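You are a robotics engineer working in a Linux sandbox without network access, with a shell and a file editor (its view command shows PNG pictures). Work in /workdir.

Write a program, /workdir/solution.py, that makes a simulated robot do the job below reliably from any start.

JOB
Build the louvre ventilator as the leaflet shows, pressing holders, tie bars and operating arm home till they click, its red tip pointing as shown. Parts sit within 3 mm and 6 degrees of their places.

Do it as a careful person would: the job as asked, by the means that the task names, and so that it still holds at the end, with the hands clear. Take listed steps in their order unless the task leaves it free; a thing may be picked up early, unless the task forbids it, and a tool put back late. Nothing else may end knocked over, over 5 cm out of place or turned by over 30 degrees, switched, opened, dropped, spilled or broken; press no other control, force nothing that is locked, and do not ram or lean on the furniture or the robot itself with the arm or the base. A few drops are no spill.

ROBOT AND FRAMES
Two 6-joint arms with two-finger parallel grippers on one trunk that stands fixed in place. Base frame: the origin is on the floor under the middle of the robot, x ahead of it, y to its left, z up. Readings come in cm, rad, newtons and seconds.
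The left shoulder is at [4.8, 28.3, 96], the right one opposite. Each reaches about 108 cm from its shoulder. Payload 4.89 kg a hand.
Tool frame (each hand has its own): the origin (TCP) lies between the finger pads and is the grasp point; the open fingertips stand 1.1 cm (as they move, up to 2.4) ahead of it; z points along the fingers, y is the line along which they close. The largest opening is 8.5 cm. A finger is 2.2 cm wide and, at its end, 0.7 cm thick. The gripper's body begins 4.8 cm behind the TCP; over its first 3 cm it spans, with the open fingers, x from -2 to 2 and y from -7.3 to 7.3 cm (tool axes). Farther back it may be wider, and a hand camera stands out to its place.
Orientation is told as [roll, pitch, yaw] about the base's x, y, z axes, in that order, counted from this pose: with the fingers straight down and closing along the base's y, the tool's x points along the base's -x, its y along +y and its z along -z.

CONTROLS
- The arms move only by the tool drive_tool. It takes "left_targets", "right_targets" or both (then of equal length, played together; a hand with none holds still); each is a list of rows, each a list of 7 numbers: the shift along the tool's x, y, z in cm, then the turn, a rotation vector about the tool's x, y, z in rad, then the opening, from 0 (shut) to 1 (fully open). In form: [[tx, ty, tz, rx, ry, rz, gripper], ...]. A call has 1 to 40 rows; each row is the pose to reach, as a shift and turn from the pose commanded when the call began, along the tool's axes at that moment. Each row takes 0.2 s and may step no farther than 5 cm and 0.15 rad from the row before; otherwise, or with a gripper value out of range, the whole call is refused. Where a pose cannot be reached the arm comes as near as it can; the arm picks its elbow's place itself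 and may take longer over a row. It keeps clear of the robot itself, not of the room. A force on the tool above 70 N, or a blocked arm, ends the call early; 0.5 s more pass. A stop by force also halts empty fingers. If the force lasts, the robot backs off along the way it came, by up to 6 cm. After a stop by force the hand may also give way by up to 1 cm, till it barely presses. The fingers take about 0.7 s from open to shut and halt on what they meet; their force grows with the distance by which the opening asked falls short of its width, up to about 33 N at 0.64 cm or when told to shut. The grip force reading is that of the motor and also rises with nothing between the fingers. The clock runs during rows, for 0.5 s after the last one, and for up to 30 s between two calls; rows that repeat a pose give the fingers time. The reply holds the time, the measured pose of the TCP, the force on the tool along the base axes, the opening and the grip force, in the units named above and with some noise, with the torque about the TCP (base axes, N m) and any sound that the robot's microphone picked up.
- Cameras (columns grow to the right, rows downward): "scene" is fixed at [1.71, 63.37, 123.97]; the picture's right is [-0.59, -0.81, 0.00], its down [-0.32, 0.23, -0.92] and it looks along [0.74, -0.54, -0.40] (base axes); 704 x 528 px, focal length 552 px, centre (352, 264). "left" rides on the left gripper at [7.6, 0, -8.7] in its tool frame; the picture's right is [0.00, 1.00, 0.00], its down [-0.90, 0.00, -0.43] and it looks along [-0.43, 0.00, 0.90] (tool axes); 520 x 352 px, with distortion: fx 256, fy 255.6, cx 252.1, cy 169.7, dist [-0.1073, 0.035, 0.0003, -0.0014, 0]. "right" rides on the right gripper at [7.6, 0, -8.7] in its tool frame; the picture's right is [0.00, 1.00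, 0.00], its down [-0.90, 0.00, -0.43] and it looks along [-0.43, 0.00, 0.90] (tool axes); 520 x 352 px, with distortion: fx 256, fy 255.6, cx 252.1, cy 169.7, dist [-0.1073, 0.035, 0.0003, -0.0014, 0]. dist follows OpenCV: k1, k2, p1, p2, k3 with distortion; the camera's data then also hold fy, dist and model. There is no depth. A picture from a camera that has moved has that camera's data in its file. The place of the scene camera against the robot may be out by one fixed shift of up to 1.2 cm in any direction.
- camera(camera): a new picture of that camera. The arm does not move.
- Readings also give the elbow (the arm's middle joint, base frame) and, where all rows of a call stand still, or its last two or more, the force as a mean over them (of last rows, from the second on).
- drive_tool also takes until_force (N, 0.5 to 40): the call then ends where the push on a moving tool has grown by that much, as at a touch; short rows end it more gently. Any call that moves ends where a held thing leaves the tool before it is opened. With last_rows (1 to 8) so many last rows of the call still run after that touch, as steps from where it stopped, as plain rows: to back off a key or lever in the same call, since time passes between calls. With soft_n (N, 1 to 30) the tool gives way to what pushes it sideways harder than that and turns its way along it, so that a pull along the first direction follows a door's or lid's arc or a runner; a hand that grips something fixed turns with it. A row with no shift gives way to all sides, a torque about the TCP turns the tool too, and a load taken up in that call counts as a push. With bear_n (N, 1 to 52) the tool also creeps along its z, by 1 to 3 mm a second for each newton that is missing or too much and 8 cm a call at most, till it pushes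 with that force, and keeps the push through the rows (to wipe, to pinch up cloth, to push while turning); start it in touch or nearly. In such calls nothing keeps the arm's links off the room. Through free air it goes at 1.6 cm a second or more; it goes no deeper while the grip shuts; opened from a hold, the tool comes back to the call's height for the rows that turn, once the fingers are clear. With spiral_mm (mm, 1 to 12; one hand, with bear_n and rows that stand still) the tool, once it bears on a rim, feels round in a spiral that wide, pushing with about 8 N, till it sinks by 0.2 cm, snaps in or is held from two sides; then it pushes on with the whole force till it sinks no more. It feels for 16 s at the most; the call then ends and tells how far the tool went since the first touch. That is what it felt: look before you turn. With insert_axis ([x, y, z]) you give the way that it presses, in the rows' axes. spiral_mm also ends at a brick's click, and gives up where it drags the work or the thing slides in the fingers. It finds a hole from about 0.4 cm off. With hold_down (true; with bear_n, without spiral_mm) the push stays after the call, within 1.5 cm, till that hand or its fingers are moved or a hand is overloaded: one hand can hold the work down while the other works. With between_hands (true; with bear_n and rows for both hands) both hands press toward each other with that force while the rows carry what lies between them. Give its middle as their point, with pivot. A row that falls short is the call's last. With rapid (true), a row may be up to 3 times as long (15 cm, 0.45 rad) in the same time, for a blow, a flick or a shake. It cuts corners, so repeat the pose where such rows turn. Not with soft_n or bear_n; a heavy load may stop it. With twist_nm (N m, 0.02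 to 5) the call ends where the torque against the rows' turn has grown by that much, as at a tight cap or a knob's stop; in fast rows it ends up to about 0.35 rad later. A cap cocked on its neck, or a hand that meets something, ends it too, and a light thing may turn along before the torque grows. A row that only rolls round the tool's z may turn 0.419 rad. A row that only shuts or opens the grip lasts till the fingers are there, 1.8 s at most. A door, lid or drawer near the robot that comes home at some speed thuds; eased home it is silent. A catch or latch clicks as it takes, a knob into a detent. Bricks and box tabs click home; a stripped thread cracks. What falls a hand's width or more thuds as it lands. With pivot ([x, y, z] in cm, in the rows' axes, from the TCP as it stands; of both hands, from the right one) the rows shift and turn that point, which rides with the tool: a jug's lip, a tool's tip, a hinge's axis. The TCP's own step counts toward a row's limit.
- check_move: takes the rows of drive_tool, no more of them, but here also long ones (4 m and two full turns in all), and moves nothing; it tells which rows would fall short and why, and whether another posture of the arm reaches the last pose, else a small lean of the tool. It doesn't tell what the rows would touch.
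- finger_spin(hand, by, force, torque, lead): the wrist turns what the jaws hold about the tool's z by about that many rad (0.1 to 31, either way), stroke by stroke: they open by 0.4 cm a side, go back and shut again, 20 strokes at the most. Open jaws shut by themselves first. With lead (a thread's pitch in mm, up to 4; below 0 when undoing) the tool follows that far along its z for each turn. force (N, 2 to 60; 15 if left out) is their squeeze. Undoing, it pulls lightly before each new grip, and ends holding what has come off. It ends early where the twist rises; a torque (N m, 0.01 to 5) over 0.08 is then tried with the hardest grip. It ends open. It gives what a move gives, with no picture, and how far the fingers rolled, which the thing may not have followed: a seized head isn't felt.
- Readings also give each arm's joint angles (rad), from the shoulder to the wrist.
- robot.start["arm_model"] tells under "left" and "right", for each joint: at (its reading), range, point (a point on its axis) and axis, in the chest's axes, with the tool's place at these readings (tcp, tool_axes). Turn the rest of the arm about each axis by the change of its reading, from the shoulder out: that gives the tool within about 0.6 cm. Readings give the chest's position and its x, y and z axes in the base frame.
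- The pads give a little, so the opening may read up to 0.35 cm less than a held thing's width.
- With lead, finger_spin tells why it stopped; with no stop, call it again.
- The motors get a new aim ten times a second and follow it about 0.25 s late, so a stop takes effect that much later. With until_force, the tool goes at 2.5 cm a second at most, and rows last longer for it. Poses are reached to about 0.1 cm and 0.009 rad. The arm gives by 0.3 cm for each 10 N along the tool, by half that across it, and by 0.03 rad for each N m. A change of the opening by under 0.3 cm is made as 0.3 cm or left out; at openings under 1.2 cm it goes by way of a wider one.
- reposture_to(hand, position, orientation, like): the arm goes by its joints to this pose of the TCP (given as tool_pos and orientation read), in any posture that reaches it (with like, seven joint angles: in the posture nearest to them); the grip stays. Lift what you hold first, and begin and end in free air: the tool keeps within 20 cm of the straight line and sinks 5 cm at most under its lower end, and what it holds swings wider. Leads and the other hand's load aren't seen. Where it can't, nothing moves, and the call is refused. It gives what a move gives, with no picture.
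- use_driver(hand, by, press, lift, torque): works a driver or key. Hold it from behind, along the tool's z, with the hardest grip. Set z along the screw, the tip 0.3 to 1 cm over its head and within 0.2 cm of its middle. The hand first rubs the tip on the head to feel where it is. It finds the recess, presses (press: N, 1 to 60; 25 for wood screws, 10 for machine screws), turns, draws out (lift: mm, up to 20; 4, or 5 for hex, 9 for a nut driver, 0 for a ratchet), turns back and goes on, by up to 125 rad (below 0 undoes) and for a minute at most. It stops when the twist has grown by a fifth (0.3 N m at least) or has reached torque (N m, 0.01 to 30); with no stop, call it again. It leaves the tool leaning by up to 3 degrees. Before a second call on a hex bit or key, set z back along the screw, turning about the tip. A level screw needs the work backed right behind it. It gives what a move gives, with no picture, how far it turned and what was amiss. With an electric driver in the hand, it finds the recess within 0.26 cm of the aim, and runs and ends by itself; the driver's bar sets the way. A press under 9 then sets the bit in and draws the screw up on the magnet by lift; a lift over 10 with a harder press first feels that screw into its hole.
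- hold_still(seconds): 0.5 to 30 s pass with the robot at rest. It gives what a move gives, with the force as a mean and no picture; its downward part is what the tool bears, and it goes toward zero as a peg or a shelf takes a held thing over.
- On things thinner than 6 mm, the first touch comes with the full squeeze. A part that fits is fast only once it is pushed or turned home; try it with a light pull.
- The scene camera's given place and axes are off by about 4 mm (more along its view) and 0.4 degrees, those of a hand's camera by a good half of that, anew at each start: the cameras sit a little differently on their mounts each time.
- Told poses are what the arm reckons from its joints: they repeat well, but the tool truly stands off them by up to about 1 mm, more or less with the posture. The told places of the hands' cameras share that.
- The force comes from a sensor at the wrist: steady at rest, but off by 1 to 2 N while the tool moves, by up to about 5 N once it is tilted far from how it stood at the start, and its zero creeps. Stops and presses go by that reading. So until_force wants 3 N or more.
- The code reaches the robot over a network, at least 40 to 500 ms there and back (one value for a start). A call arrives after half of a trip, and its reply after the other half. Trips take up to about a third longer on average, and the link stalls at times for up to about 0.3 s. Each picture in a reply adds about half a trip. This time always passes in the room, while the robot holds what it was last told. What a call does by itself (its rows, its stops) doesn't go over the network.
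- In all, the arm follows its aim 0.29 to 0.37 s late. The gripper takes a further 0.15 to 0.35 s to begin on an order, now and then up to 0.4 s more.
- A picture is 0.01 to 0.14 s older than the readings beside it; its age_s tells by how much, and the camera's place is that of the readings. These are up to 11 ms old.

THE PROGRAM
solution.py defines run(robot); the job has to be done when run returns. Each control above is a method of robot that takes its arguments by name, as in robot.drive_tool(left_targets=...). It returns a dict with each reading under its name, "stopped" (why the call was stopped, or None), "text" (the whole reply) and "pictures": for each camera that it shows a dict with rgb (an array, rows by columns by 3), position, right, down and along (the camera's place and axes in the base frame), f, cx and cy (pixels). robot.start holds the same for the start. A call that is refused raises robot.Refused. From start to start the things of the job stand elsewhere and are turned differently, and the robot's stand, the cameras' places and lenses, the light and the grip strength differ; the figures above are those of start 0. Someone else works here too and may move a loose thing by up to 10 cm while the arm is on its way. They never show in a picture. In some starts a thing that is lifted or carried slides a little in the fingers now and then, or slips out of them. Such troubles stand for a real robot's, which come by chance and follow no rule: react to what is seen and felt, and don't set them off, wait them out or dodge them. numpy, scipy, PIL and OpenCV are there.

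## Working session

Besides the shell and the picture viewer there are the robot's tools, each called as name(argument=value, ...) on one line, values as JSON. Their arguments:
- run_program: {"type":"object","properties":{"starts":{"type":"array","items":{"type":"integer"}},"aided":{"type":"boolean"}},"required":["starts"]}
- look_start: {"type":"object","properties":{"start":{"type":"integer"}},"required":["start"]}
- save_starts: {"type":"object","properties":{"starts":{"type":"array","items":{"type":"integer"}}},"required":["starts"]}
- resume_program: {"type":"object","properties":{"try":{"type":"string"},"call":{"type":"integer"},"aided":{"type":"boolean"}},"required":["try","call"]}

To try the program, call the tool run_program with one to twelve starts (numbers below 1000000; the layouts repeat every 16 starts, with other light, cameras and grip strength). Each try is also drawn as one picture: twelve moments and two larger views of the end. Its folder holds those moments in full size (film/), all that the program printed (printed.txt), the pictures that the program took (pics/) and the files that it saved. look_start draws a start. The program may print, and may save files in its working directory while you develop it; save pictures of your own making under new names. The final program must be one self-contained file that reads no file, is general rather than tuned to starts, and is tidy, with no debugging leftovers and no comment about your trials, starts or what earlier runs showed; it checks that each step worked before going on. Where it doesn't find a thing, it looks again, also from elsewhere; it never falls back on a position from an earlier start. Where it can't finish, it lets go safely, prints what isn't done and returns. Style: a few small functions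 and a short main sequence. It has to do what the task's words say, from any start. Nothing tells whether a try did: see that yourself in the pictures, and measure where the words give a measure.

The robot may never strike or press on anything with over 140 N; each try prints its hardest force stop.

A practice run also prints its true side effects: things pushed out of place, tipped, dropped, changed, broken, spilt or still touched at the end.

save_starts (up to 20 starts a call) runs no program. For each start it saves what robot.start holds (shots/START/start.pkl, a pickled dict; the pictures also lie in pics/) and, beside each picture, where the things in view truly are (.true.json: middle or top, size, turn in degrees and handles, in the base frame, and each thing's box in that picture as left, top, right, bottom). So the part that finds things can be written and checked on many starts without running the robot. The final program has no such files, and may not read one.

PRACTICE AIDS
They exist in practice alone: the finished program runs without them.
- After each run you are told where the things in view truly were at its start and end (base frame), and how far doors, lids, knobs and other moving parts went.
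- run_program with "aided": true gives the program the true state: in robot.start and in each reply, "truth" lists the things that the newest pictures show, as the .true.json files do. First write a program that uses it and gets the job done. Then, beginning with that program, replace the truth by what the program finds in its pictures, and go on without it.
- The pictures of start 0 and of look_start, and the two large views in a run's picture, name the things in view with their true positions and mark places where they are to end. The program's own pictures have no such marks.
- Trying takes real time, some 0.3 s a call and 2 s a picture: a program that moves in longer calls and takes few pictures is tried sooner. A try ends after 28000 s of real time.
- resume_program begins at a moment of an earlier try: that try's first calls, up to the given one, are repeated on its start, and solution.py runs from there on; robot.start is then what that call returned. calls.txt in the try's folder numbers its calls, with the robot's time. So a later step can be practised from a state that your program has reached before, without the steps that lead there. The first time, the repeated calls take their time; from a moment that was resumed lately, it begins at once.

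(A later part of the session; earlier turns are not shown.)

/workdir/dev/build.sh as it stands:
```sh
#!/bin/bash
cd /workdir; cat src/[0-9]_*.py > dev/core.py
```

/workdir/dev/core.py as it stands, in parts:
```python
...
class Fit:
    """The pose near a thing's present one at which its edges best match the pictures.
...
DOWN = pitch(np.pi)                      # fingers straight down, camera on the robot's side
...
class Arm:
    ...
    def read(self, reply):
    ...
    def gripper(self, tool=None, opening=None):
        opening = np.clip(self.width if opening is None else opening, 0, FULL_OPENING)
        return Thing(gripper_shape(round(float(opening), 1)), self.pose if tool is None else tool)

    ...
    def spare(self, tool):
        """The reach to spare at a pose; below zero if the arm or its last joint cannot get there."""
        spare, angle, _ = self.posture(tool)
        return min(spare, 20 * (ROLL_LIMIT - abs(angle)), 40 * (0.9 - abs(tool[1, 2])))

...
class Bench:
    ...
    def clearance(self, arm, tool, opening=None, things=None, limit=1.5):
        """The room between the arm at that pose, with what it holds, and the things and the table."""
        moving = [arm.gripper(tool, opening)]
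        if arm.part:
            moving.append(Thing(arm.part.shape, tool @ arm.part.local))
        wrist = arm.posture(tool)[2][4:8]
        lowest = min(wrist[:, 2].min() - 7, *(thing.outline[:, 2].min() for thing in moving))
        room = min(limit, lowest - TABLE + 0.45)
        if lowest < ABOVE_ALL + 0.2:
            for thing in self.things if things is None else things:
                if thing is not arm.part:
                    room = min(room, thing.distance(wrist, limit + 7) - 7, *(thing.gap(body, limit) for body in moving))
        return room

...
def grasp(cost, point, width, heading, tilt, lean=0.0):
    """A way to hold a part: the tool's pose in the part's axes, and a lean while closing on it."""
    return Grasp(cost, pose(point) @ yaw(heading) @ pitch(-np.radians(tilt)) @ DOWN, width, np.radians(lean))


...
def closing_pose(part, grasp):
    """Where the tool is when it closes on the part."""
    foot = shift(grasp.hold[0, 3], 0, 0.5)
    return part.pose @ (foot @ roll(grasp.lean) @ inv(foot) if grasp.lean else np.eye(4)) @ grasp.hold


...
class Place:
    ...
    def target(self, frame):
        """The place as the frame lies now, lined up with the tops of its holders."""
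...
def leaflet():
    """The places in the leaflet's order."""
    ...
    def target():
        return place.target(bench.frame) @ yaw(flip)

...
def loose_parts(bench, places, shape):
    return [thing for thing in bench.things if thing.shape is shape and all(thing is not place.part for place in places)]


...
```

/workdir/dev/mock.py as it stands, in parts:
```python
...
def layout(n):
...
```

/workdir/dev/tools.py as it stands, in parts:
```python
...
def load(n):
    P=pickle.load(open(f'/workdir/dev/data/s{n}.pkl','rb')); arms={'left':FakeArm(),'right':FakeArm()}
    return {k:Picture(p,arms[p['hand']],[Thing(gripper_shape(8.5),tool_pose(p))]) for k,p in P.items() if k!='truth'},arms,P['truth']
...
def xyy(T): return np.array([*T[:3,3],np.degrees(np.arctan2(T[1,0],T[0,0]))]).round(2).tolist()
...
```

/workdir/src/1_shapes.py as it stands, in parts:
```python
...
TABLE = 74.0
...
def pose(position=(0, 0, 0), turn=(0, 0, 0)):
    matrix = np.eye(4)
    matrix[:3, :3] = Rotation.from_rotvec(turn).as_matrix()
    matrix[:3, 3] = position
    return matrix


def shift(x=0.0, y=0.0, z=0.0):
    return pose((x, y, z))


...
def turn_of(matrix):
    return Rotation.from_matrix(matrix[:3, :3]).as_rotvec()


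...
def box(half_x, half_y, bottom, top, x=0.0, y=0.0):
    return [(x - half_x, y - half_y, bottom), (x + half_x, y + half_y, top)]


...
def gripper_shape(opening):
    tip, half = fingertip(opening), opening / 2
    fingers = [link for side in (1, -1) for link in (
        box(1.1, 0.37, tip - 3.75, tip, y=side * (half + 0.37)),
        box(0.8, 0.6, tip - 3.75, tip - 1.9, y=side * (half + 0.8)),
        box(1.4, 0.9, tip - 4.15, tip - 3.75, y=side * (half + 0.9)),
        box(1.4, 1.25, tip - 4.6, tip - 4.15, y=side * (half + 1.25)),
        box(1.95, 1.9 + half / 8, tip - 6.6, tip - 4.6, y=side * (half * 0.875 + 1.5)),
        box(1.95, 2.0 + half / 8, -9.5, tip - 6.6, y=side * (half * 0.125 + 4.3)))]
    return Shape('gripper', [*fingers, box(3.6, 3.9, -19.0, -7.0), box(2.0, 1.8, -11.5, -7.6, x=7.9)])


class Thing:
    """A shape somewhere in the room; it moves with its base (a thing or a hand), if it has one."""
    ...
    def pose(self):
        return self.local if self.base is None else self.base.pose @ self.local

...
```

```bash
cd /workdir; cat src/5_work.py; cat dev/tools.py dev/mock.py
```

```text
# ---------------------------------------------------------------- taking parts

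Grasp = collections.namedtuple('Grasp', 'cost hold width lean')
Plan = collections.namedtuple('Plan', 'arm part grasp flip')


def grasp(cost, point, width, heading, tilt, lean=0.0):
    """A way to hold a part: the tool's pose in the part's axes, and a lean while closing on it."""
    return Grasp(cost, pose(point) @ yaw(heading) @ pitch(-np.radians(tilt)) @ DOWN, width, np.radians(lean))


def low_grasp(cost, x, width, heading, tilt, lean=0.0):
    """A grasp of a flat part, with the fingertips just clear of what it lies on."""
    tip = pitch(-np.radians(tilt))[[0, 2], :3] @ (0, 0, -fingertip(width))
    height = 0.14 - tip[1] + 1.1 * abs(np.sin(np.radians(tilt))) + 1.4 * abs(np.sin(np.radians(lean)))
    return grasp(cost, (x - 0.55 * tip[0] * np.cos(heading), 0, height), width, heading, tilt, lean)


HALF_TURNS = (0.0, np.pi)
GRASPS = {
    HOLDER: [grasp(cost, (0, 0, 8.9), 1.38, heading, tilt)
             for heading in HALF_TURNS for tilt, cost in ((28, 0), (36, 0.8), (20, 1.2), (44, 2.5))],
    SLAT: [grasp(0.35 * abs(x) + abs(tilt) / 15, (x, 0, 6.6), 0.4, heading, tilt)
           for heading in HALF_TURNS for x in (0, -2, 2, -4, 4, -6, 6) for tilt in (0, 10, 20, -15, -30, -40)],
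    BAR: [low_grasp(0.3 * abs(x) + (tilt / 25) ** 2 + 0.3 * abs(lean), x, 1.4, heading, tilt, lean)
          for heading in HALF_TURNS for x in PITCH * np.array((-0.5, 0.5, -1.5, 1.5))
          for tilt in (0, 12, 24, -12, -24, -36, -45) for lean in (0, -12, 12)],
    LEVER: [low_grasp((tilt / 20) ** 2, 0, 1.58, heading, tilt) for heading in HALF_TURNS for tilt in (0, 15, 30, -15, -30)],
}
SLACK = 1.15         # how much wider than the part the fingers open


def closing_pose(part, grasp):
    """Where the tool is when it closes on the part."""
    foot = shift(grasp.hold[0, 3], 0, 0.5)
    return part.pose @ (foot @ roll(grasp.lean) @ inv(foot) if grasp.lean else np.eye(4)) @ grasp.hold


def lifted(tool, thing, least=0.0):
    """The tool raised so far that the thing, rising with it, clears all that stands on the table."""
    return shift(z=max(least, ABOVE_ALL - thing.outline[:, 2].min())) @ tool


def choose(bench, parts, target):
    """The easiest choice of arm, part and grasp that can both take the part and set it at the target."""
    shape, options = parts[0].shape, []
    for arm, grasp, flip in itertools.product(bench.arms, GRASPS[shape], HALF_TURNS[:1 + (shape is not LEVER)]):
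        placed = Thing(shape, target @ yaw(flip))
        end = placed.pose @ grasp.hold
        spare_at_end = min(arm.spare(end), arm.spare(lifted(end, placed, 3.0)))
        for part in parts if spare_at_end > 0 else ():
            start = closing_pose(part, grasp)
            spare = min(spare_at_end, arm.spare(start), arm.spare(lifted(start, part)))
            cost = grasp.cost + 0.4 * max(0, 5 - spare) + 0.03 * norm(start[:3, 3] - arm.shoulder)
            cost += 0.3 * norm(turn_of(end @ inv(DOWN)))
            if spare > 0:
                options.append((cost, Plan(arm, part, grasp, flip), start, end, placed))
    for _, plan, start, end, placed in sorted(options, key=lambda option: option[0]):
        opening, others = plan.grasp.width + SLACK, [thing for thing in bench.things if thing is not plan.part]
        if (bench.clearance(plan.arm, start, opening, others) > 0.45
                and bench.clearance(plan.arm, end, opening, [*others, placed]) > 0.45):
            return plan
    return None


def take(bench, plan):
    """Looks at the part once more, closes on it and lifts it clear."""
    arm, part, grasp, _ = plan
    start = closing_pose(part, grasp)
    pictures = [bench.picture_from(arm, lifted(start, arm.gripper(start, 0), 4.0))]
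    stand = part.base if part.base and part.base.shape in (BLOCK, RACK) else None
    if stand and not bench.confirm(stand, pictures, members=bench.members(stand)):
        raise Moved(stand)
    if not bench.confirm(part, pictures, (0.3, 0.3, 0, 0, 0, 0.02) if stand else (0.8, 0.8, 0, 0, 0, 0.08)):
        raise Moved(part)
    start = closing_pose(part, grasp)
    arm.opening = grasp.width + SLACK
    arm.drive([shift(z=arm.pose[2, 3] - start[2, 3]) @ start], hold=4)
    if not arm.drive([shift(z=0.5) @ start], until_force=9):
        arm.rise(12)
        raise Moved(stand or part)
    arm.settle(start, tolerance=0.08, tries=3)
    miss = inv(arm.pose) @ start
    arm.set_opening(0)
    if abs(arm.width - grasp.width) > 0.3:
        release(arm, grasp.width)
        raise Moved(stand or part)
    upright = lifted(arm.pose @ inv(miss) @ inv(start) @ part.pose @ grasp.hold, part)
    arm.part = part
    part.put(arm.pose @ pose(miss[:3, 3] * (1, 0, 1), turn_of(miss) * (0, 1, 0)) @ inv(grasp.hold), arm)
    arm.drive([shift(z=3) @ arm.pose, arm.within_reach(upright)], stride=2.5)
    check_hold(arm, grasp)


def check_hold(arm, grasp):
    if arm.width < grasp.width - 0.25:
        raise Dropped(arm)


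def release(arm, width):
    """Opens the fingers a little and takes the hand straight up, above all things."""
    arm.part = None
    arm.set_opening(width + SLACK)
    arm.rise(max(3.5, ABOVE_ALL + 0.5 - arm.gripper().outline[:, 2].min()))


# ---------------------------------------------------------------- fitting parts

# entry: how far above its seat a part first meets it; steps: the depths past that at which it
# is felt whether it has caught; touch: the force that tells so; pressed: where to press it home.
Joint = collections.namedtuple('Joint', 'entry steps touch pressed')
JOINTS = {
    HOLDER: Joint(1.6, (0.25, 0.7), 2.6, [(0, 0, 9.9)]),
    SLAT: Joint(7.8, (0.1, 0.3, 0.55, 0.9), 1.7, []),
    BAR: Joint(1.1, (0.2, 0.5), 2.6, [(PITCH * k, 0, 1.0) for k in (0.5, -0.5, 1.5, -1.5)]),
    LEVER: Joint(1.2, (0.25, 0.6), 2.6, [(0, 0, 1.5)]),
}
OUTWARD_LEAN = 0.005     # the holders lean apart by a hair, which lets the slats in more easily


class Place:
    """Where a part belongs, in the frame's axes; holders are the places that it rests in."""

    def __init__(self, name, shape, local, holders=()):
        self.name, self.shape, self.local, self.holders = name, shape, local, holders
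        self.part = None

    def target(self, frame):
        """The place as the frame lies now, lined up with the tops of its holders."""
        if not self.holders or not all(holder.part for holder in self.holders):
            return frame.pose @ self.local
        tops = [carry(inv(frame.pose @ self.local) @ holder.part.pose, (0, 0, 10.4)) for holder in self.holders]
        along, across, _ = np.transpose(tops)
        slope = np.polyfit(along, across, 1)[0]
        return frame.pose @ self.local @ pose((along.mean(), across.mean(), 0), (0, 0, slope))


def leaflet():
    """The places in the leaflet's order."""
    holders = [Place(f'holder {k + 1}', HOLDER, shift(x, y, 0.6) @ pitch(np.sign(x) * OUTWARD_LEAN))
               for k, (x, y) in enumerate(SOCKETS)]
    rows = holders[:5], holders[5:]
    slats = [Place(f'slat {k + 1}', SLAT, shift(0, SOCKETS[k][1], 2.6), pair) for k, pair in enumerate(zip(*rows))]
    bars = [Place(f'{name} tie bar', BAR, shift(x, 0, 10.5) @ yaw(np.pi / 2), row)
            for name, x, row in zip(('far', 'near'), (ROW, -ROW), rows)]
    return [*holders, *slats, *bars, Place('operating arm', LEVER, shift(*TAB, 3.6))]


def tool_for(arm, target, height=0.0):
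    """The tool's pose that puts the held part at that height over the target."""
    return shift(z=height) @ target @ inv(arm.part.local)


def measure_hold(bench, arm, pictures):
    """Corrects how the part sits in the fingers; tells by how much it was off."""
    part, before = arm.part, arm.part.outline
    for spread in ((0.4, 0.2, 0.4, 0.006, 0.04, 0.006), (1.6, 0.2, 1.6, 0.006, 0.2, 0.006)):
        fit = Fit(part, pictures, bench.things, spread, axes=arm.pose)
        if fit.weakest > SURE[part.shape] - 0.12:
            part.put(fit.pose, arm)
            return norm(part.outline - before, axis=1).max()
    raise Trouble(f'cannot see how the {part.shape.name} sits in the fingers')


def line_up(bench, plan, place):
    """Brings the held part to just over its place, as both cameras see it."""
    arm, part, grasp, flip = plan
    height = JOINTS[part.shape].entry + (1.5 if part.shape in (HOLDER, LEVER) else 2.2)

    def target():
        return place.target(bench.frame) @ yaw(flip)

    bench.travel(arm, arm.within_reach(lifted(tool_for(arm, target()), Thing(part.shape, target()), height)))
    check_hold(arm, grasp)
    bench.look_at_work(arm, False)
    watched = bench.post_watcher(arm, Thing(part.shape, shift(z=height) @ target()),
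                                 [arm.pose, tool_for(arm, target()), tool_for(arm, target(), height)])
    for _ in range(4):
        if not arm.drive([tool_for(arm, target(), height)], until_force=6):
            arm.rise(1.5)
        check_hold(arm, grasp)
        if measure_hold(bench, arm, bench.look_at_work(arm, watched)) < 0.35 and not arm.stopped:
            return target(), watched
    raise Trouble(f'the {part.shape.name} does not come to rest over its place')


def feel_in(arm, target):
    """Lowers the part into the mouth of its place, stepping aside whenever it catches."""
    joint, shape = JOINTS[arm.part.shape], arm.part.shape
    ends = carry(arm.part.local, [shape.low.min(0), shape.high.max(0)])
    ring = [(radius * np.cos(angle), radius * np.sin(angle)) for radius in (0.1, 0.2)
            for angle in np.pi / 2 * np.array((0, 2, 1, 3, 0.5, 2.5, 1.5, 3.5))]
    offset = np.zeros(2)
    for attempt in range(12):
        goal = shift(*offset) @ target
        arm.settle(tool_for(arm, goal, joint.entry + 0.35), ends, 0.06)
        rest = arm.load
        for depth in joint.steps:
            arm.drive([tool_for(arm, goal, joint.entry - depth)], stride=0.25)
            push = arm.load - rest
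            if push[2] > joint.touch or shape is SLAT and abs(push[4]) > 0.18:
                break
        else:
            return goal, rest
        arm.drive([shift(z=0.9) @ arm.pose])
        caught_at = -100 * push[4] / max(push[2], 1) + arm.pose[0, 3] - goal[0, 3]
        offset = offset - (0.07 * np.sign(caught_at), 0) if shape is SLAT else np.array(ring[attempt])
    raise Trouble(f'the {shape.name} does not go in')


def push_down(arm, goal, rest, limit, lowest):
    """Pushes straight down in small steps until a click, the force limit or the lowest height."""
    clicks = arm.clicks
    while arm.clicks == clicks and arm.load[2] - rest[2] < limit and arm.pose[2, 3] > lowest:
        level = shift(z=arm.pose[2, 3] - goal[2, 3]) @ goal
        if not arm.drive([shift(z=-0.3) @ between(arm.pose, level, 0.7)], stride=0.2):
            break
    if not arm.stopped:
        arm.drive([shift(z=max(0, arm.load[2] - rest[2] - 2) / 18) @ arm.pose])
    return arm.clicks > clicks


def slide_down(arm, goal, rest):
    """Lowers a slat down its channels until it stands on their floor."""
    for height in (5.8, 4.4, 3.0, 1.6, 0.5, 0.2, 0.0, -0.2):
        arm.drive([tool_for(arm, goal, height)], stride=0.5)
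        if arm.load[2] - rest[2] > (1.5 if height < 0.3 else 9):
            break
    if arm.part.pose[2, 3] - goal[2, 3] > 0.45:
        arm.rise(9 - height)
        raise Trouble('the slat jams in its holders')


def press_home(bench, arm, part, tool):
    """Presses the part down with the shut fingers, holding the hand as it did when placing it."""
    shut = arm.gripper(pose(turn=turn_of(tool)), 0).outline
    tips = shut[shut[:, 2] < shut[:, 2].min() + 0.1].mean(0)
    for spot in JOINTS[part.shape].pressed:
        goal = pose(carry(part.pose, spot) - tips, turn_of(tool))
        if arm.spare(goal) < 0:
            continue
        arm.drive([shift(z=arm.pose[2, 3] - goal[2, 3]) @ goal])
        arm.drive([shift(z=0.5) @ goal], until_force=6)
        arm.set_opening(0)
        clicked = push_down(arm, goal, arm.load, 52, goal[2, 3] - 1.2)
        release(arm, 0.5)
        if clicked:
            return True
    return False


def is_seated(bench, part, place, pictures):
    """Measures where the released part is; true if that is its place."""
    spread = {HOLDER: (0, 0, 0.8, 0.04, 0.04, 0), SLAT: (0.3, 0.2, 1.0, 0, 0.04, 0),
              BAR: (0.3, 0.3, 1.0, 0, 0.05, 0.01), LEVER: (0.2, 0.2, 1.0, 0, 0.06, 0.08)}[part.shape]
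    fit = Fit(part, pictures, bench.things, spread, axes=part.pose)
    if fit.weakest < SURE[part.shape] - 0.12:
        raise Moved(part)
    part.put(fit.pose, bench.frame)
    return abs(part.pose[2, 3] - place.target(bench.frame)[2, 3]) < 0.22


def install(bench, plan, place):
    """Fits the held part, lets go, and checks that it is home."""
    arm, part, grasp, flip = plan
    target, watched = line_up(bench, plan, place)
    goal, rest = feel_in(arm, target)
    tool = tool_for(arm, goal)
    if part.shape is SLAT:
        slide_down(arm, goal, rest)
    fast = part.shape is SLAT or push_down(arm, tool, rest, 28, tool[2, 3] - 0.6)
    part.put(target, bench.frame)
    release(arm, grasp.width)
    fast = fast or press_home(bench, arm, part, tool)
    arm.set_opening(FULL_OPENING)
    if not is_seated(bench, part, place, bench.look_at_work(arm, watched)) or not fast:
        raise Trouble(f'the {place.name} is not home')
    place.part = part


# ---------------------------------------------------------------- the job

class Dropped(Trouble):
    """The part has left the fingers."""

    def __init__(self, arm):
        super().__init__(f'the {arm.part.shape.name} slipped out of the fingers')
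        self.arm = arm


def loose_parts(bench, places, shape):
    return [thing for thing in bench.things if thing.shape is shape and all(thing is not place.part for place in places)]


def fill(bench, places, place):
    for _ in range(4):
        try:
            plan = choose(bench, loose_parts(bench, places, place.shape), place.target(bench.frame))
            if plan is None:
                raise Trouble(f'no way to bring a {place.shape.name} to its place')
            take(bench, plan)
            return install(bench, plan, place)
        except Moved as moved:
            if moved.thing.shape not in (BLOCK, RACK, BAR, LEVER) or moved.thing.base:
                raise
            bench.look_for(moved.thing, near=moved.thing.middle)
    raise Trouble(f'the {place.name} could not be fitted')


def run(robot):
    bench, places = Bench(robot), leaflet()
    try:
        bench.survey()
        for place in places:
            fill(bench, places, place)
    except Trouble as trouble:
        print(f'Stopped: {trouble}. Not done:', ', '.join(place.name for place in places if not place.part))
    for arm in bench.arms:
        bench.park(arm)
import pickle,time,sys,numpy as np,cv2
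import core as C
from core import *
from show import montage
np.set_printoptions(precision=3,suppress=True,linewidth=160)
class FakeArm:
    def __init__(s): s.mount=np.eye(4)
def tool_pose(p):
    T=np.eye(4);T[:3,:3]=p['tool_R'];T[:3,3]=p['tool_p'];return T
def load(n):
    P=pickle.load(open(f'/workdir/dev/data/s{n}.pkl','rb')); arms={'left':FakeArm(),'right':FakeArm()}
    return {k:Picture(p,arms[p['hand']],[Thing(gripper_shape(8.5),tool_pose(p))]) for k,p in P.items() if k!='truth'},arms,P['truth']
def draw(pic,things,scene=(),scale=2,crop=None,gain=None,mask=False):
    rgb=pic.rgb*(gain or 150/np.percentile(pic.rgb,85))
    im=cv2.resize(np.clip(rgb,0,255).astype(np.uint8),None,fx=scale,fy=scale,interpolation=cv2.INTER_CUBIC)
    for t in things:
        X=t.outline; v=pic.shows(X,{*things,*scene}) if t not in pic.grippers else (X-pic.pose[:3,3])@pic.pose[:3,2]>2
        for a in pic.project(X[v]): cv2.circle(im,tuple(np.round((a+.5)*scale-.5).astype(int).tolist()),1,(0,255,0) if t not in pic.grippers else (255,255,0),-1)
    if crop is not None: im=im[max(0,crop[1])*scale:crop[3]*scale,max(0,crop[0])*scale:crop[2]*scale]
    return im[::-1,::-1].copy()
def xyy(T): return np.array([*T[:3,3],np.degrees(np.arctan2(T[1,0],T[0,0]))]).round(2).tolist()
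def masked(pic):
    u,v=np.meshgrid(np.arange(0,520,2),np.arange(0,352,2)); uv=np.stack([u,v],-1).reshape(-1,1,2).astype(float)
    K=np.array([[pic.focal[0],0,pic.centre[0]],[0,pic.focal[1],pic.centre[1]],[0,0,1]])
    n=cv2.undistortPoints(uv,K,pic.lens).reshape(-1,2); X=carry(pic.pose,np.c_[n,np.ones(len(n))]*40)
    m=~pic.shows(X).reshape(u.shape).repeat(2,0).repeat(2,1)
    im=np.clip(pic.rgb*2.0,0,255); im[m]=im[m]*0.7+(70,0,70); return im.astype(np.uint8)[::-1,::-1]
def calibrated(n):
    P,arms,truth=load(n)
    S=[p for k,p in P.items() if k[1] in 'ABCD']
    frame=Thing(FRAME,np.eye(4)); T=search(frame,[],S,WORK_AREA,np.eye(4),1)[0][1]
    frame.put(T@yaw(np.pi*(T[0,0]<0)),None)
    for h in 'lr':
        V=[p for k,p in P.items() if k[0]==h and k[1] in 'kCD']; calibrate(V[0].arm,frame,V,[])
    return P,S,frame,truth
"""planning check without the robot: true layouts from the survey pictures, kinematic moves only"""
from tools import *
class Mock:
    def __init__(s): s.start=pickle.load(open('/workdir/shots/0/start.pkl','rb'))
def layout(n):
    import os
    f=f'/workdir/dev/data/lay{n}.pkl'
    b=Bench(Mock())
    block, rack = Thing(BLOCK, np.eye(4)), Thing(RACK, np.eye(4))
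    stock = [(b.frame,[]),(block, [Thing(HOLDER, shift(5.0 * k, 2.3 * side, 0.5), block) for k in range(-2, 3) for side in (1, -1)]),
             (rack, [Thing(SLAT, shift(0, 4.0 * k, 0.8), rack) for k in range(-2, 3)]),*((Thing(shape, np.eye(4)), []) for shape in (LEVER, BAR, BAR))]
    if not os.path.exists(f):
        P,arms,truth=load(n); S=[p for k,p in P.items() if k[1] in 'ABCD']
        for t,m in stock:
            b.things+=m; ok=b.locate(t,S)
            if t is b.frame:
                t.put(t.pose@yaw(np.pi*(t.pose[0,0]<0)),None)
                for h in 'lr':
                    V=[p for k,p in P.items() if k[0]==h and k[1] in 'k']; calibrate(V[0].arm,t,V,[])
            if not ok: print('NOT FOUND',t.shape.name)
        pickle.dump([t.pose for t,m in stock],open(f,'wb'))
    b.things=[]
    for (t,m),T in zip(stock,pickle.load(open(f,'rb'))): t.put(T,None); b.things+=[t,*m]
    b.far_limit=b.frame.middle[0]+19
    for a in b.arms: a.pose=a.parking; a.width=8.5
    return b
def describe(plan):
    h=plan.grasp.hold; tilt=np.degrees(np.arcsin(-h[2,0]))
    return f"{plan.arm.name[0]}{tilt:.0f}"+(f"x{h[0,3]:.0f}" if abs(h[0,3])>.9 else '')+(f"L{np.degrees(plan.grasp.lean):.0f}" if plan.grasp.lean else '')
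if __name__=='__main__':
  for n in map(int,sys.argv[1:]):
    b=layout(n); places=leaflet(); out=[]; t0=time.time()
    for pl in places:
        parts=loose_parts(b,places,pl.shape); T=pl.target(b.frame); plan=choose(b,parts,T)
        if plan is None: out.append('NONE'); part=parts[0]; part.put(T,b.frame)
        else: out.append(describe(plan)); part=plan.part; part.put(T@yaw(plan.flip),b.frame)
        pl.part=part
    print(n,xyy(b.frame.pose)[:2],' '.join(out),f'{time.time()-t0:.0f}s')
```

```bash
cd /workdir/dev; ./build.sh; cat show.py pr.sh; python3 - <<'E'
from tools import *
P,arms,truth=load(1)
print(list(P))
E
ls ../runs; ls ../runs/006_start0 | head; ls ../runs/006_start0/pics | head -20
```

```text
import pickle,sys,cv2,numpy as np
def montage(ims,cols,scale,out):
    ims=[cv2.resize(i,None,fx=scale,fy=scale,interpolation=cv2.INTER_CUBIC) for i in ims]
    h=max(i.shape[0] for i in ims); w=max(i.shape[1] for i in ims)
    ims=[cv2.copyMakeBorder(i,0,h-i.shape[0],0,w-i.shape[1],0) for i in ims]
    while len(ims)%cols: ims.append(np.zeros_like(ims[0]))
    cv2.imwrite(out,np.vstack([np.hstack(ims[i:i+cols]) for i in range(0,len(ims),cols)])[...,::-1])
from base import *
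def ortho(p,c,half,z,ppc=40,yaw=0,grid=1.0,gain=1.0):
    """top view: up=+x (rotated by yaw), left=+y"""
    hx,hy=half
    a,b=np.meshgrid(np.arange(hx,-hx,-1/ppc),np.arange(hy,-hy,-1/ppc),indexing='ij')
    X=np.stack([c[0]+a*np.cos(yaw)-b*np.sin(yaw),c[1]+a*np.sin(yaw)+b*np.cos(yaw),np.full_like(a,z)],-1)
    uv=project(p,X).astype(np.float32)
    im=cv2.remap(p['rgb'],uv[...,0],uv[...,1],cv2.INTER_CUBIC)
    im=np.clip(im*float(gain),0,255).astype(np.uint8)
    if grid:
        for x in np.arange(-np.floor(hx),hx+.01,grid):
            for y in np.arange(-np.floor(hy),hy+.01,grid):
                cv2.circle(im,(int(round((hy-y)*ppc)),int(round((hx-x)*ppc))),1 if (x or y) else 3,(0,255,0),-1)
    return im
#!/bin/bash
# short form of the newest printed.txt
d=$(ls -d /workdir/runs/* | tail -1)
sed 's/  */ /g; s/; the commanded pose is now the measured one//; s/(the readings are from after the stop)//' $d/printed.txt | cut -c1-${1:-220}
['lA', 'lB', 'lC', 'lD', 'lk0', 'lk1', 'lk2', 'lk3', 'lk4', 'rA', 'rB', 'rC', 'rD', 'rk0', 'rk1', 'rk2', 'rk3', 'rk4']
002_start0
003_start0
004_start0
005_start0
006_start0
007_start0
008_start0
009_start0
010_start1
010_start2
010_start3
010_start4
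010_start5
010_start6
010_start7
010_start8
011_start9
012_start1
012_start13
012_start15
012_start3
012_start6
012_start7
calls.txt
film
film.png
pics
printed.txt
solution.py
x.pkl
000_left.json
000_left.png
000_right.json
000_right.png
000_scene.json
000_scene.png
013_left.json
013_left.png
019_scene.json
019_scene.png
030_left.json
030_left.png
037_scene.json
037_scene.png
050_right.json
050_right.png
056_scene.json
056_scene.png
067_right.json
067_right.png
```

```bash
cd /workdir; head -c 900 runs/006_start0/calls.txt; echo; head -c 700 runs/006_start0/pics/013_left.json; echo; df -h /workdir | tail -1; du -sh runs; python3 - <<'E'
import pickle
s=pickle.load(open('/workdir/shots/0/start.pkl','rb'))
print(list(s))
E
```

```text
1 2.5 s drive_tool
2 5.3 s drive_tool
3 6.4 s drive_tool
4 7.7 s drive_tool
5 9.3 s drive_tool
6 10.8 s drive_tool
7 14.6 s drive_tool
8 16.8 s drive_tool
9 17.8 s drive_tool
10 17.9 s camera
11 22.9 s drive_tool
12 23.8 s drive_tool
13 25.5 s drive_tool
14 27.1 s drive_tool
15 27.2 s camera
16 30.5 s drive_tool
17 31.9 s drive_tool
18 33.2 s drive_tool
19 35.0 s drive_tool
20 36.5 s drive_tool
21 39.4 s drive_tool
22 40.9 s drive_tool
23 41.8 s drive_tool
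24 41.9 s camera
25 43.0 s drive_tool
26 47.3 s drive_tool
27 48.3 s drive_tool
28 50.4 s drive_tool
29 52.0 s drive_tool
30 52.1 s camera
31 53.3 s drive_tool
32 56.7 s drive_tool
33 59.6 s drive_tool
34 60.8 s drive_tool
35 62.1 s drive_tool
36 63.6 s drive_tool
37 65.2 s drive_tool
38 67.6 s drive_tool
39 68.9 s drive_tool
40 69.9 s drive_tool
41 70.0 s camera
42 76.5 s drive_tool
43 77.5 s drive_tool
44 79.0 s drive_tool
45 80.5 s 
{"position": [77.5, 23.47, 88.8], "right": [0.0054, 1.0, -0.0091], "down": [0.5686, 0.0044, 0.8226], "along": [0.8226, -0.0096, -0.5685], "f": 256.0, "cx": 252.1, "cy": 169.7, "fy": 255.6, "dist": [-0.1073, 0.035, 0.0003, -0.0014, 0], "model": "radial", "age_s": 0.029}
/dev/vda        252G  1.8G   80G   3% /
308M	runs
['stopped', 'text', 't', 'left_tool_pos', 'left_orientation', 'left_force', 'left_moment', 'left_gripper_width', 'left_finger_force', 'left_joint angles', 'left_elbow', 'right_tool_pos', 'right_orientation', 'right_force', 'right_moment', 'right_gripper_width', 'right_finger_force', 'right_joint angles', 'right_elbow', 'chest position', 'chest axes', 'pictures', 'arm_model']
```

```bash
cd /workdir; python3 - <<'E'
import re
p='src/1_shapes.py'; s=open(p).read()
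s=s.replace("box(1.95, 1.9 + half / 8, tip - 6.6, tip - 4.6, y=side * (half * 0.875 + 1.5)),","box(1.95, 1.4 + 0.275 * half, tip - 6.6, tip - 4.6, y=side * (1.9 + 0.725 * half)),")
open(p,'w').write(s)
p='src/4_bench.py'; s=open(p).read()
s=s.replace("room = min(limit, lowest - TABLE + 0.45)","room = min(limit, lowest - TABLE)")
open(p,'w').write(s)
p='src/5_work.py'; s=open(p).read()
s=s.replace("""        if (bench.clearance(plan.arm, start, opening, others) > 0.45
                and bench.clearance(plan.arm, end, opening, [*others, placed]) > 0.45):""","""        if (bench.clearance(plan.arm, shift(z=0.4) @ start, opening, others) > 0.42
                and bench.clearance(plan.arm, shift(z=0.4) @ end, opening, [*others, placed]) > 0.42):""")
open(p,'w').write(s)
E
cat > dev/tail.py <<'E'


# ================================================================ DEV TAIL
import pickle as _pickle, time as _time, traceback as _tb
np.set_printoptions(precision=2, suppress=True, linewidth=200)
_LOG = []
_STATE = {'n': 0, 'truth': None, 't': 0}
_HOOKS = []


def _log(*a):
    _LOG.append(f"[{_STATE['n']}] " + ' '.join(str(x) for x in a))


def _p6(T):
    return np.r_[T[:3, 3], np.degrees(turn_of(T))].round(2)


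class _Recorder:
    def __init__(s, robot):
        s.robot, s.start, s.Refused, s.rec = robot, robot.start, robot.Refused, []

    def __getattr__(s, name):
        def call(**kw):
            r = getattr(s.robot, name)(**kw)
            _STATE['n'] += 1
            _STATE['t'] = r.get('t', _STATE['t'])
            if r.get('truth'):
                _STATE['truth'] = r['truth']
            lite = dict(r)
            lite['pictures'] = {k: {a: b for a, b in v.items() if a != 'rgb'} for k, v in (r.get('pictures') or {}).items()}
            s.rec.append((name, kw, lite))
            if name != 'camera':
                for line in r['text'].splitlines():
                    if line.startswith('heard') or 'reach' in line or 'short' in line:
                        _log('   TEXT', line[:200])
            return r
        return call


def _wrap(owner, name, after):
    plain = getattr(owner, name) if not isinstance(owner, dict) else owner[name]

    def wrapped(*a, **k):
        t0 = _time.process_time()
        try:
            r = plain(*a, **k)
        except Trouble as e:
            _log('!!', name, type(e).__name__, e)
            raise
        after(r, _time.process_time() - t0, *a, **k)
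        return r
    if isinstance(owner, dict):
        owner[name] = wrapped
    else:
        setattr(owner, name, wrapped)


_fit_init = Fit.__init__


def _fit(self, thing, pictures, scene, spread, members=(), axes=None):
    before = thing.pose
    _fit_init(self, thing, pictures, scene, spread, members, axes)
    _log('   fit', thing.shape.name, f'pics {len(self.views)}/{len(pictures)} n {self.count} sup {self.support:.2f} weak {self.weakest:.2f}',
         'at', _p6(self.pose), 'd', np.r_[self.pose[:3, 3] - before[:3, 3], np.degrees(turn_of(self.pose @ inv(before)))].round(2))
    for hook in _HOOKS:
        hook(self, thing, pictures, scene, members)


Fit.__init__ = _fit


def _drove(r, dt, arm, poses, *a, **k):
    _log('  drive', arm.name[0], _p6(arm.pose @ inv(DOWN)), 'miss', (arm.pose[:3, 3] - poses[-1][:3, 3]).round(2), 'F', arm.load[:3].round(1), arm.load[3:].round(2),
         f'w {arm.width:.2f}', arm.stopped or '')


_wrap(Arm, 'drive', _drove)
_G = globals()
_wrap(_G, 'choose', lambda r, dt, *a, **k: _log('choose', r and (r.arm.name, _p6(r.part.pose), 'hold', _p6(r.grasp.hold @ inv(DOWN)), round(r.flip, 1)), f'{dt:.1f}s'))
for _n in ('take', 'line_up', 'feel_in', 'push_down', 'slide_down', 'press_home', 'is_seated', 'measure_hold', 'calibrate'):
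    if _n in _G:
        _wrap(_G, _n, lambda r, dt, *a, _n=_n, **k: _log(' ' + _n, r if isinstance(r, (bool, float, np.bool_)) else '', f'{dt:.1f}s'))
_wrap(_G, 'fill', lambda r, dt, bench, places, place: _log('FILLED', place.name, _p6(place.part.pose), f"t {_STATE['t']:.0f}"))
_wrap(Bench, 'locate', lambda r, dt, bench, thing, *a, **k: _log(' locate', thing.shape.name, r, _p6(thing.pose), f'{dt:.1f}s'))
_wrap(Bench, 'post_watcher', lambda r, dt, *a, **k: _log(' watcher', r, f'{dt:.1f}s'))
_run = run


def run(robot):
    rec = _Recorder(robot)
    t0 = _time.time()
    try:
        _run(rec)
    except Exception:
        _log(_tb.format_exc())
        print(_tb.format_exc()[-700:])
    finally:
        print(f"calls {_STATE['n']} t {_STATE['t']:.0f} real {_time.time() - t0:.0f} cpu {_time.process_time():.0f}")
        open('trace.txt', 'w').write('\n'.join(_LOG) + '\n')
        if not getattr(robot, 'replay', False):
            start = dict(robot.start)
            start.pop('pictures', None)
            _pickle.dump((start, rec.rec), open('record.pkl', 'wb'))
E
cat > dev/build.sh <<'E'
#!/bin/bash
# build.sh        -> dev/core.py, dev/traced.py ; build.sh dev -> solution.py with the dev tail ; build.sh final -> clean solution.py
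cd /workdir; cat src/[0-9]_*.py > dev/core.py; cat dev/core.py dev/tail.py > dev/traced.py
[ "$1" = dev ] && cp dev/traced.py solution.py
[ "$1" = final ] && cp dev/core.py solution.py
true
E
dev/build.sh dev; cd dev; python3 mock.py 9 1 3 6 7 13 15
```

```text
9 [77.0, 0.08] l28 r36 r28 r28 r28 r28 r28 r28 r28 r28 l0 l0 l0 l10 l20 r-24x4 r12x-4L-12 NONE 2s
1 [76.95, 5.02] l28 l28 r28 r28 r28 r28 r28 r28 r28 r28 l0 l0 l0 l0 l10 r24x4 r12x-4 NONE 2s
3 [82.02, -5.04] r44 r36 r28 r28 r28 r28 r28 r28 r28 r28 l0 l10 l20 l20 l-40 r-36x-4 r0x3 NONE 2s
6 [82.01, 14.99] l28 l28 l28 l28 l36 l36 r28 r28 r28 r28 l0 l0 l0 l0 l10 NONE r24x4 NONE 2s
7 [82.05, -0.04] l44 r36 r36 r28 r28 r28 r28 r28 r28 r28 l0 l0 l10 l20 l20 r-45x-4L-12 r0x3 NONE 2s
13 [76.99, 5.04] l28 l28 r28 r28 r28 r28 r28 r28 r28 r28 l0 l0 l0 l0 l10 r24x4 r0x-3 NONE 2s
15 [86.98, 9.99] l28 l36 l36 r44 r36 r28 r28 r28 r28 r36 l0 l0 l10 l20 l20 NONE r0x3 NONE 1s
```

```bash
cd /workdir/dev; python3 - <<'E'
from mock import *
b=layout(1); places=leaflet()
for pl in places[:-1]:
    parts=loose_parts(b,places,pl.shape); part=parts[0]; part.put(pl.target(b.frame),b.frame); pl.part=part
pl=places[-1]; part=loose_parts(b,places,LEVER)[0]; T=pl.target(b.frame)
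print(xyy(part.pose))
arm=b.arms[1]
for g in GRASPS[LEVER]:
    end=T@g.hold; start=closing_pose(part,g); op=g.width+SLACK
    others=[t for t in b.things if t is not part]
    print(turn_of(g.hold@inv(DOWN)),g.hold[:3,3],'spare',round(arm.spare(start),1),round(arm.spare(end),1),'clear',b.clearance(arm,shift(z=.4)@start,op,others),[(t.shape.name,round(t.gap(arm.gripper(shift(z=.4)@end,op),1.5),2)) for t in [*others,Thing(LEVER,T)] if t.gap(arm.gripper(shift(z=.4)@end,op),1.5)<1])
E
```

```text
[58.89, -27.84, 74.0, 65.75]
[0. 0. 0.] [0.    0.    2.586] spare 36.0 19.2 clear 0.5889397561461749 [('frame', np.float64(0.74)), ('slat', np.float64(0.0)), ('operating arm', np.float64(0.56))]
[ 0.    -0.262  0.   ] [-0.348  0.     2.787] spare 26.6 25.4 clear 0.587272174393874 [('frame', np.float64(0.8)), ('slat', np.float64(0.0)), ('operating arm', np.float64(0.56))]
[ 0.    -0.524  0.   ] [-0.673  0.     2.808] spare 17.8 30.3 clear 0.5823830720776044 [('frame', np.float64(0.81)), ('holder', np.float64(0.17)), ('slat', np.float64(0.0)), ('tie bar', np.float64(0.0)), ('operating arm', np.float64(0.56))]
[0.    0.262 0.   ] [0.348 0.    2.787] spare 26.6 12.5 clear 0.587272174393874 [('frame', np.float64(0.8)), ('slat', np.float64(0.0)), ('operating arm', np.float64(0.56))]
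[0.    0.524 0.   ] [0.673 0.    2.808] spare 17.8 5.8 clear 0.5823830720776044 [('frame', np.float64(0.79)), ('slat', np.float64(0.0)), ('operating arm', np.float64(0.56))]
[0.    0.    3.142] [0.    0.    2.586] spare 19.4 1.3 clear 0.5889397561461749 [('frame', np.float64(0.74)), ('slat', np.float64(0.0)), ('operating arm', np.float64(0.56))]
[ 0.41  -0.     3.115] [0.348 0.    2.787] spare 17.0 0.8 clear 0.587272174393874 [('frame', np.float64(0.8)), ('slat', np.float64(0.0)), ('operating arm', np.float64(0.56))]
[ 0.813 -0.     3.035] [0.673 0.    2.808] spare 14.2 0.1 clear 0.5823830720776044 [('frame', np.float64(0.79)), ('slat', np.float64(0.0)), ('operating arm', np.float64(0.56))]
[-0.41   0.     3.115] [-0.348  0.     2.787] spare 21.6 1.6 clear 0.587272174393874 [('frame', np.float64(0.8)), ('slat', np.float64(0.0)), ('operating arm', np.float64(0.56))]
[-0.813  0.     3.035] [-0.673  0.     2.808] spare 17.8 1.6 clear 0.5823830720776044 [('frame', np.float64(0.81)), ('holder', np.float64(0.17)), ('slat', np.float64(0.0)), ('tie bar', np.float64(0.0)), ('operating arm', np.float64(0.56))]
```

```bash
cd /workdir/runs; grep -n -i "lever" 00[789]_start0/solution.py | head -40; sed 's/  */ /g' 009_start0/printed.txt | cut -c1-200 | tail -40
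```

```text
bar-3.35 4 p [65.83 6.73 88.58] o [-0.014, -0.002, 1.576] F [-3.1 -0.4 32.8] M [-0.48 -0.02 0.05] w 0.0 22.7 []
bar-3.35 5 p [65.87 6.74 88.57] o [-0.015, 0.0, 1.576] F [-3.6 -0.4 40.7] M [-0.55 -0.01 0.06] w 0.0 23.5 []
bar-3.35 6 p [65.88 6.76 88.56] o [-0.019, 0.002, 1.576] F [-4.3 -0.6 47.7] M [-0.67 0.04 0.05] w 0.0 23.2 []
bar-3.35 7 p [65.9 6.79 88.55] o [-0.021, 0.003, 1.576] F [-5.7 -1.4 55. ] M [-0.77 0.07 0.05] w 0.0 23.3 []
 truth [([65.8, 10.0, 85.5], 90.0, 3)]
bar10 0 p [65.79 19.96 88.43] o [-0.003, -0.003, 1.574] F [0. 0.5 0. ] M [-0.08 0.02 0.01] w 0.0 26.5 []
bar10 1 p [65.8 19.97 88.03] o [-0.003, -0.003, 1.574] F [0.3 0.3 0.2] M [-0.05 0.05 0.01] w 0.0 25.6 []
bar10 2 p [65.82 19.98 88.02] o [-0.005, -0.003, 1.572] F [0. 0.3 7.2] M [-0.17 0.09 0.01] w 0.0 22.7 []
bar10 3 p [65.84 20.03 88. ] o [-0.007, -0.002, 1.572] F [-0.2 -0.4 14. ] M [-0.21 0.17 -0.04] w 0.0 23.0 []
bar10 4 p [65.84 20.03 88. ] o [-0.01, -0.004, 1.573] F [-0.6 0.6 20.4] M [-0.27 0.14 -0.04] w 0.0 22.8 []
bar10 5 p [65.87 20.06 87.99] o [-0.012, -0.002, 1.573] F [-1.5 0.2 27.7] M [-0.34 0.11 -0.05] w 0.0 22.7 []
bar10 6 p [65.9 20.11 87.99] o [-0.014, -0.002, 1.571] F [-2.4 -0.4 34.1] M [-0.48 0.16 -0.08] w 0.0 22.3 []
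bar10 7 p [65.88 20.12 87.98] o [-0.018, -0.001, 1.572] F [-2.3 0.6 41.1] M [-0.5 0.15 -0.08] w 0.0 22.7 []
bar10 8 p [65.88 20.15 87.97] o [-0.021, 0.0, 1.573] F [-1.8 -0.9 47.9] M [-0.6 0.14 -0.05] w 0.0 22.4 []
bar10 9 p [65.92 20.17 87.98] o [-0.022, 0.0, 1.571] F [-4. -0.7 54.8] M [-0.68 0.15 -0.09] w 0.0 22.8 []
 truth [([65.7, 10.1, 85.5], 90.0, 3)]
bar-10 0 p [ 6.572e+01 -1.000e-02 8.890e+01] o [-0.007, 0.0, 1.576] F [-1.8 -0.7 12.9] M [-0.17 -0.08 0.05] w 0.0 23.0 []
bar-10 1 p [6.578e+01 2.000e-02 8.888e+01] o [-0.009, 0.002, 1.576] F [-2. -0.6 18.5] M [-0.28 -0.02 0.08] w 0.0 22.9 []
bar-10 2 p [6.576e+01 3.000e-02 8.887e+01] o [-0.012, 0.004, 1.576] F [-2.1 -0.3 26.3] M [-0.42 -0.05 0.05] w 0.0 22.9 []
bar-10 3 p [6.580e+01 6.000e-02 8.888e+01] o [-0.014, 0.005, 1.578] F [-3. -1.3 33.9] M [-0.46 0. 0.1 ] w 0.0 22.9 []
bar-10 4 p [65.85 0.09 88.87] o [-0.018, 0.007, 1.578] F [-3.8 -1.1 41.5] M [-0.56 -0.04 0.11] w 0.0 22.5 []
bar-10 5 p [65.85 0.1 88.85] o [-0.019, 0.007, 1.578] F [-4.9 -1.2 49. ] M [-0.63 -0.01 0.13] w 0.0 23.4 []
 truth [([65.8, 10.1, 85.0], 90.0, 0)]
above p [71.97 -8.02 81.78] o [0.002, 0.005, 0.0] F [-0.1 0.6 0.1] M [-0.1 -0.01 0. ] w 1.61 32.7 []
down0 p [71.97 -8.01 81.57] o [0.002, 0.005, 0.0] F [-0.6 0.3 0.2] M [-0.05 -0.07 0.01] w 1.61 32.9 []
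down1 p [71.99 -8.02 81.23] o [0.002, 0.005, 0.0] F [0.1 0.2 0.4] M [-0.03 -0.09 0.02] w 1.61 32.6 []
down2 p [72. -8.01 80.92] o [0.002, 0.005, 0.0] F [-0.2 0.4 -0.1] M [-0.02 -0.1 0.01] w 1.61 33.4 []
down3 p [72. -8.03 80.58] o [0.002, 0.005, 0.0] F [-0.4 0.4 -0.4] M [-0.07 -0.05 0.01] w 1.61 32.7 []
down4 p [72.02 -8. 80.36] o [0.002, 0.005, 0.0] F [ 0. -0.4 0.9] M [ 0.05 -0.02 0. ] w 1.61 32.7 []
down5 p [72.06 -7.98 80.35] o [0.002, 0.003, 0.0] F [-0.8 0. 5.9] M [-0.03 -0.05 0. ] w 1.61 32.5 []
down6 p [72.09 -8.02 80.33] o [0.003, 0.0, 0.0] F [-1.3 0.4 11.4] M [ 0.02 -0.01 0. ] w 1.61 32.5 []
down7 p [72.03 -7.98 80.23] o [0.001, -0.002, 0.0] F [-3.3 0.1 15.8] M [-0.04 -0.04 -0.03] w 1.61 32.4 ['heard: snap']
arm 0 p [71.99 -7.99 81.78] o [0.002, 0.003, 0.0] F [-0.3 -0.1 -0.1] M [ 0.01 -0.04 0.01] w 0.0 23.7 []
arm 1 p [72.01 -7.97 81.6 ] o [0.002, 0.002, 0.0] F [-1.3 -0.1 5.1] M [-0.09 0.02 -0.01] w 0.0 23.0 []
arm 2 p [72.01 -7.97 81.6 ] o [0.002, 0.002, 0.0] F [-3.9 -0.7 12.6] M [-0.16 0.02 -0.02] w 0.0 22.6 []
arm 3 p [72.01 -7.97 81.6 ] o [0.002, 0.002, 0.0] F [-5.8 -2. 20.6] M [-0.12 0.14 -0.02] w 0.0 23.0 []
arm 4 p [72.01 -7.97 81.59] o [0.002, 0.0, 0.0] F [-8.2 -2.8 28.9] M [-0.18 0.17 -0.02] w 0.0 23.1 []
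arm 5 p [72.01 -7.97 81.59] o [0.002, 0.0, 0.0] F [-10.3 -3.8 37.1] M [-0.16 0.23 -0.02] w 0.0 23.0 []
arm 6 p [72.02 -7.97 81.59] o [0.002, 0.0, 0.0] F [-12.2 -4.5 45.4] M [-0.22 0.31 -0.03] w 0.0 23.2 []
arm 7 p [72.03 -7.96 81.59] o [0.002, 0.0, -0.002] F [-13.7 -5.3 52.9] M [-0.22 0.41 -0.02] w 0.0 23.1 []
```

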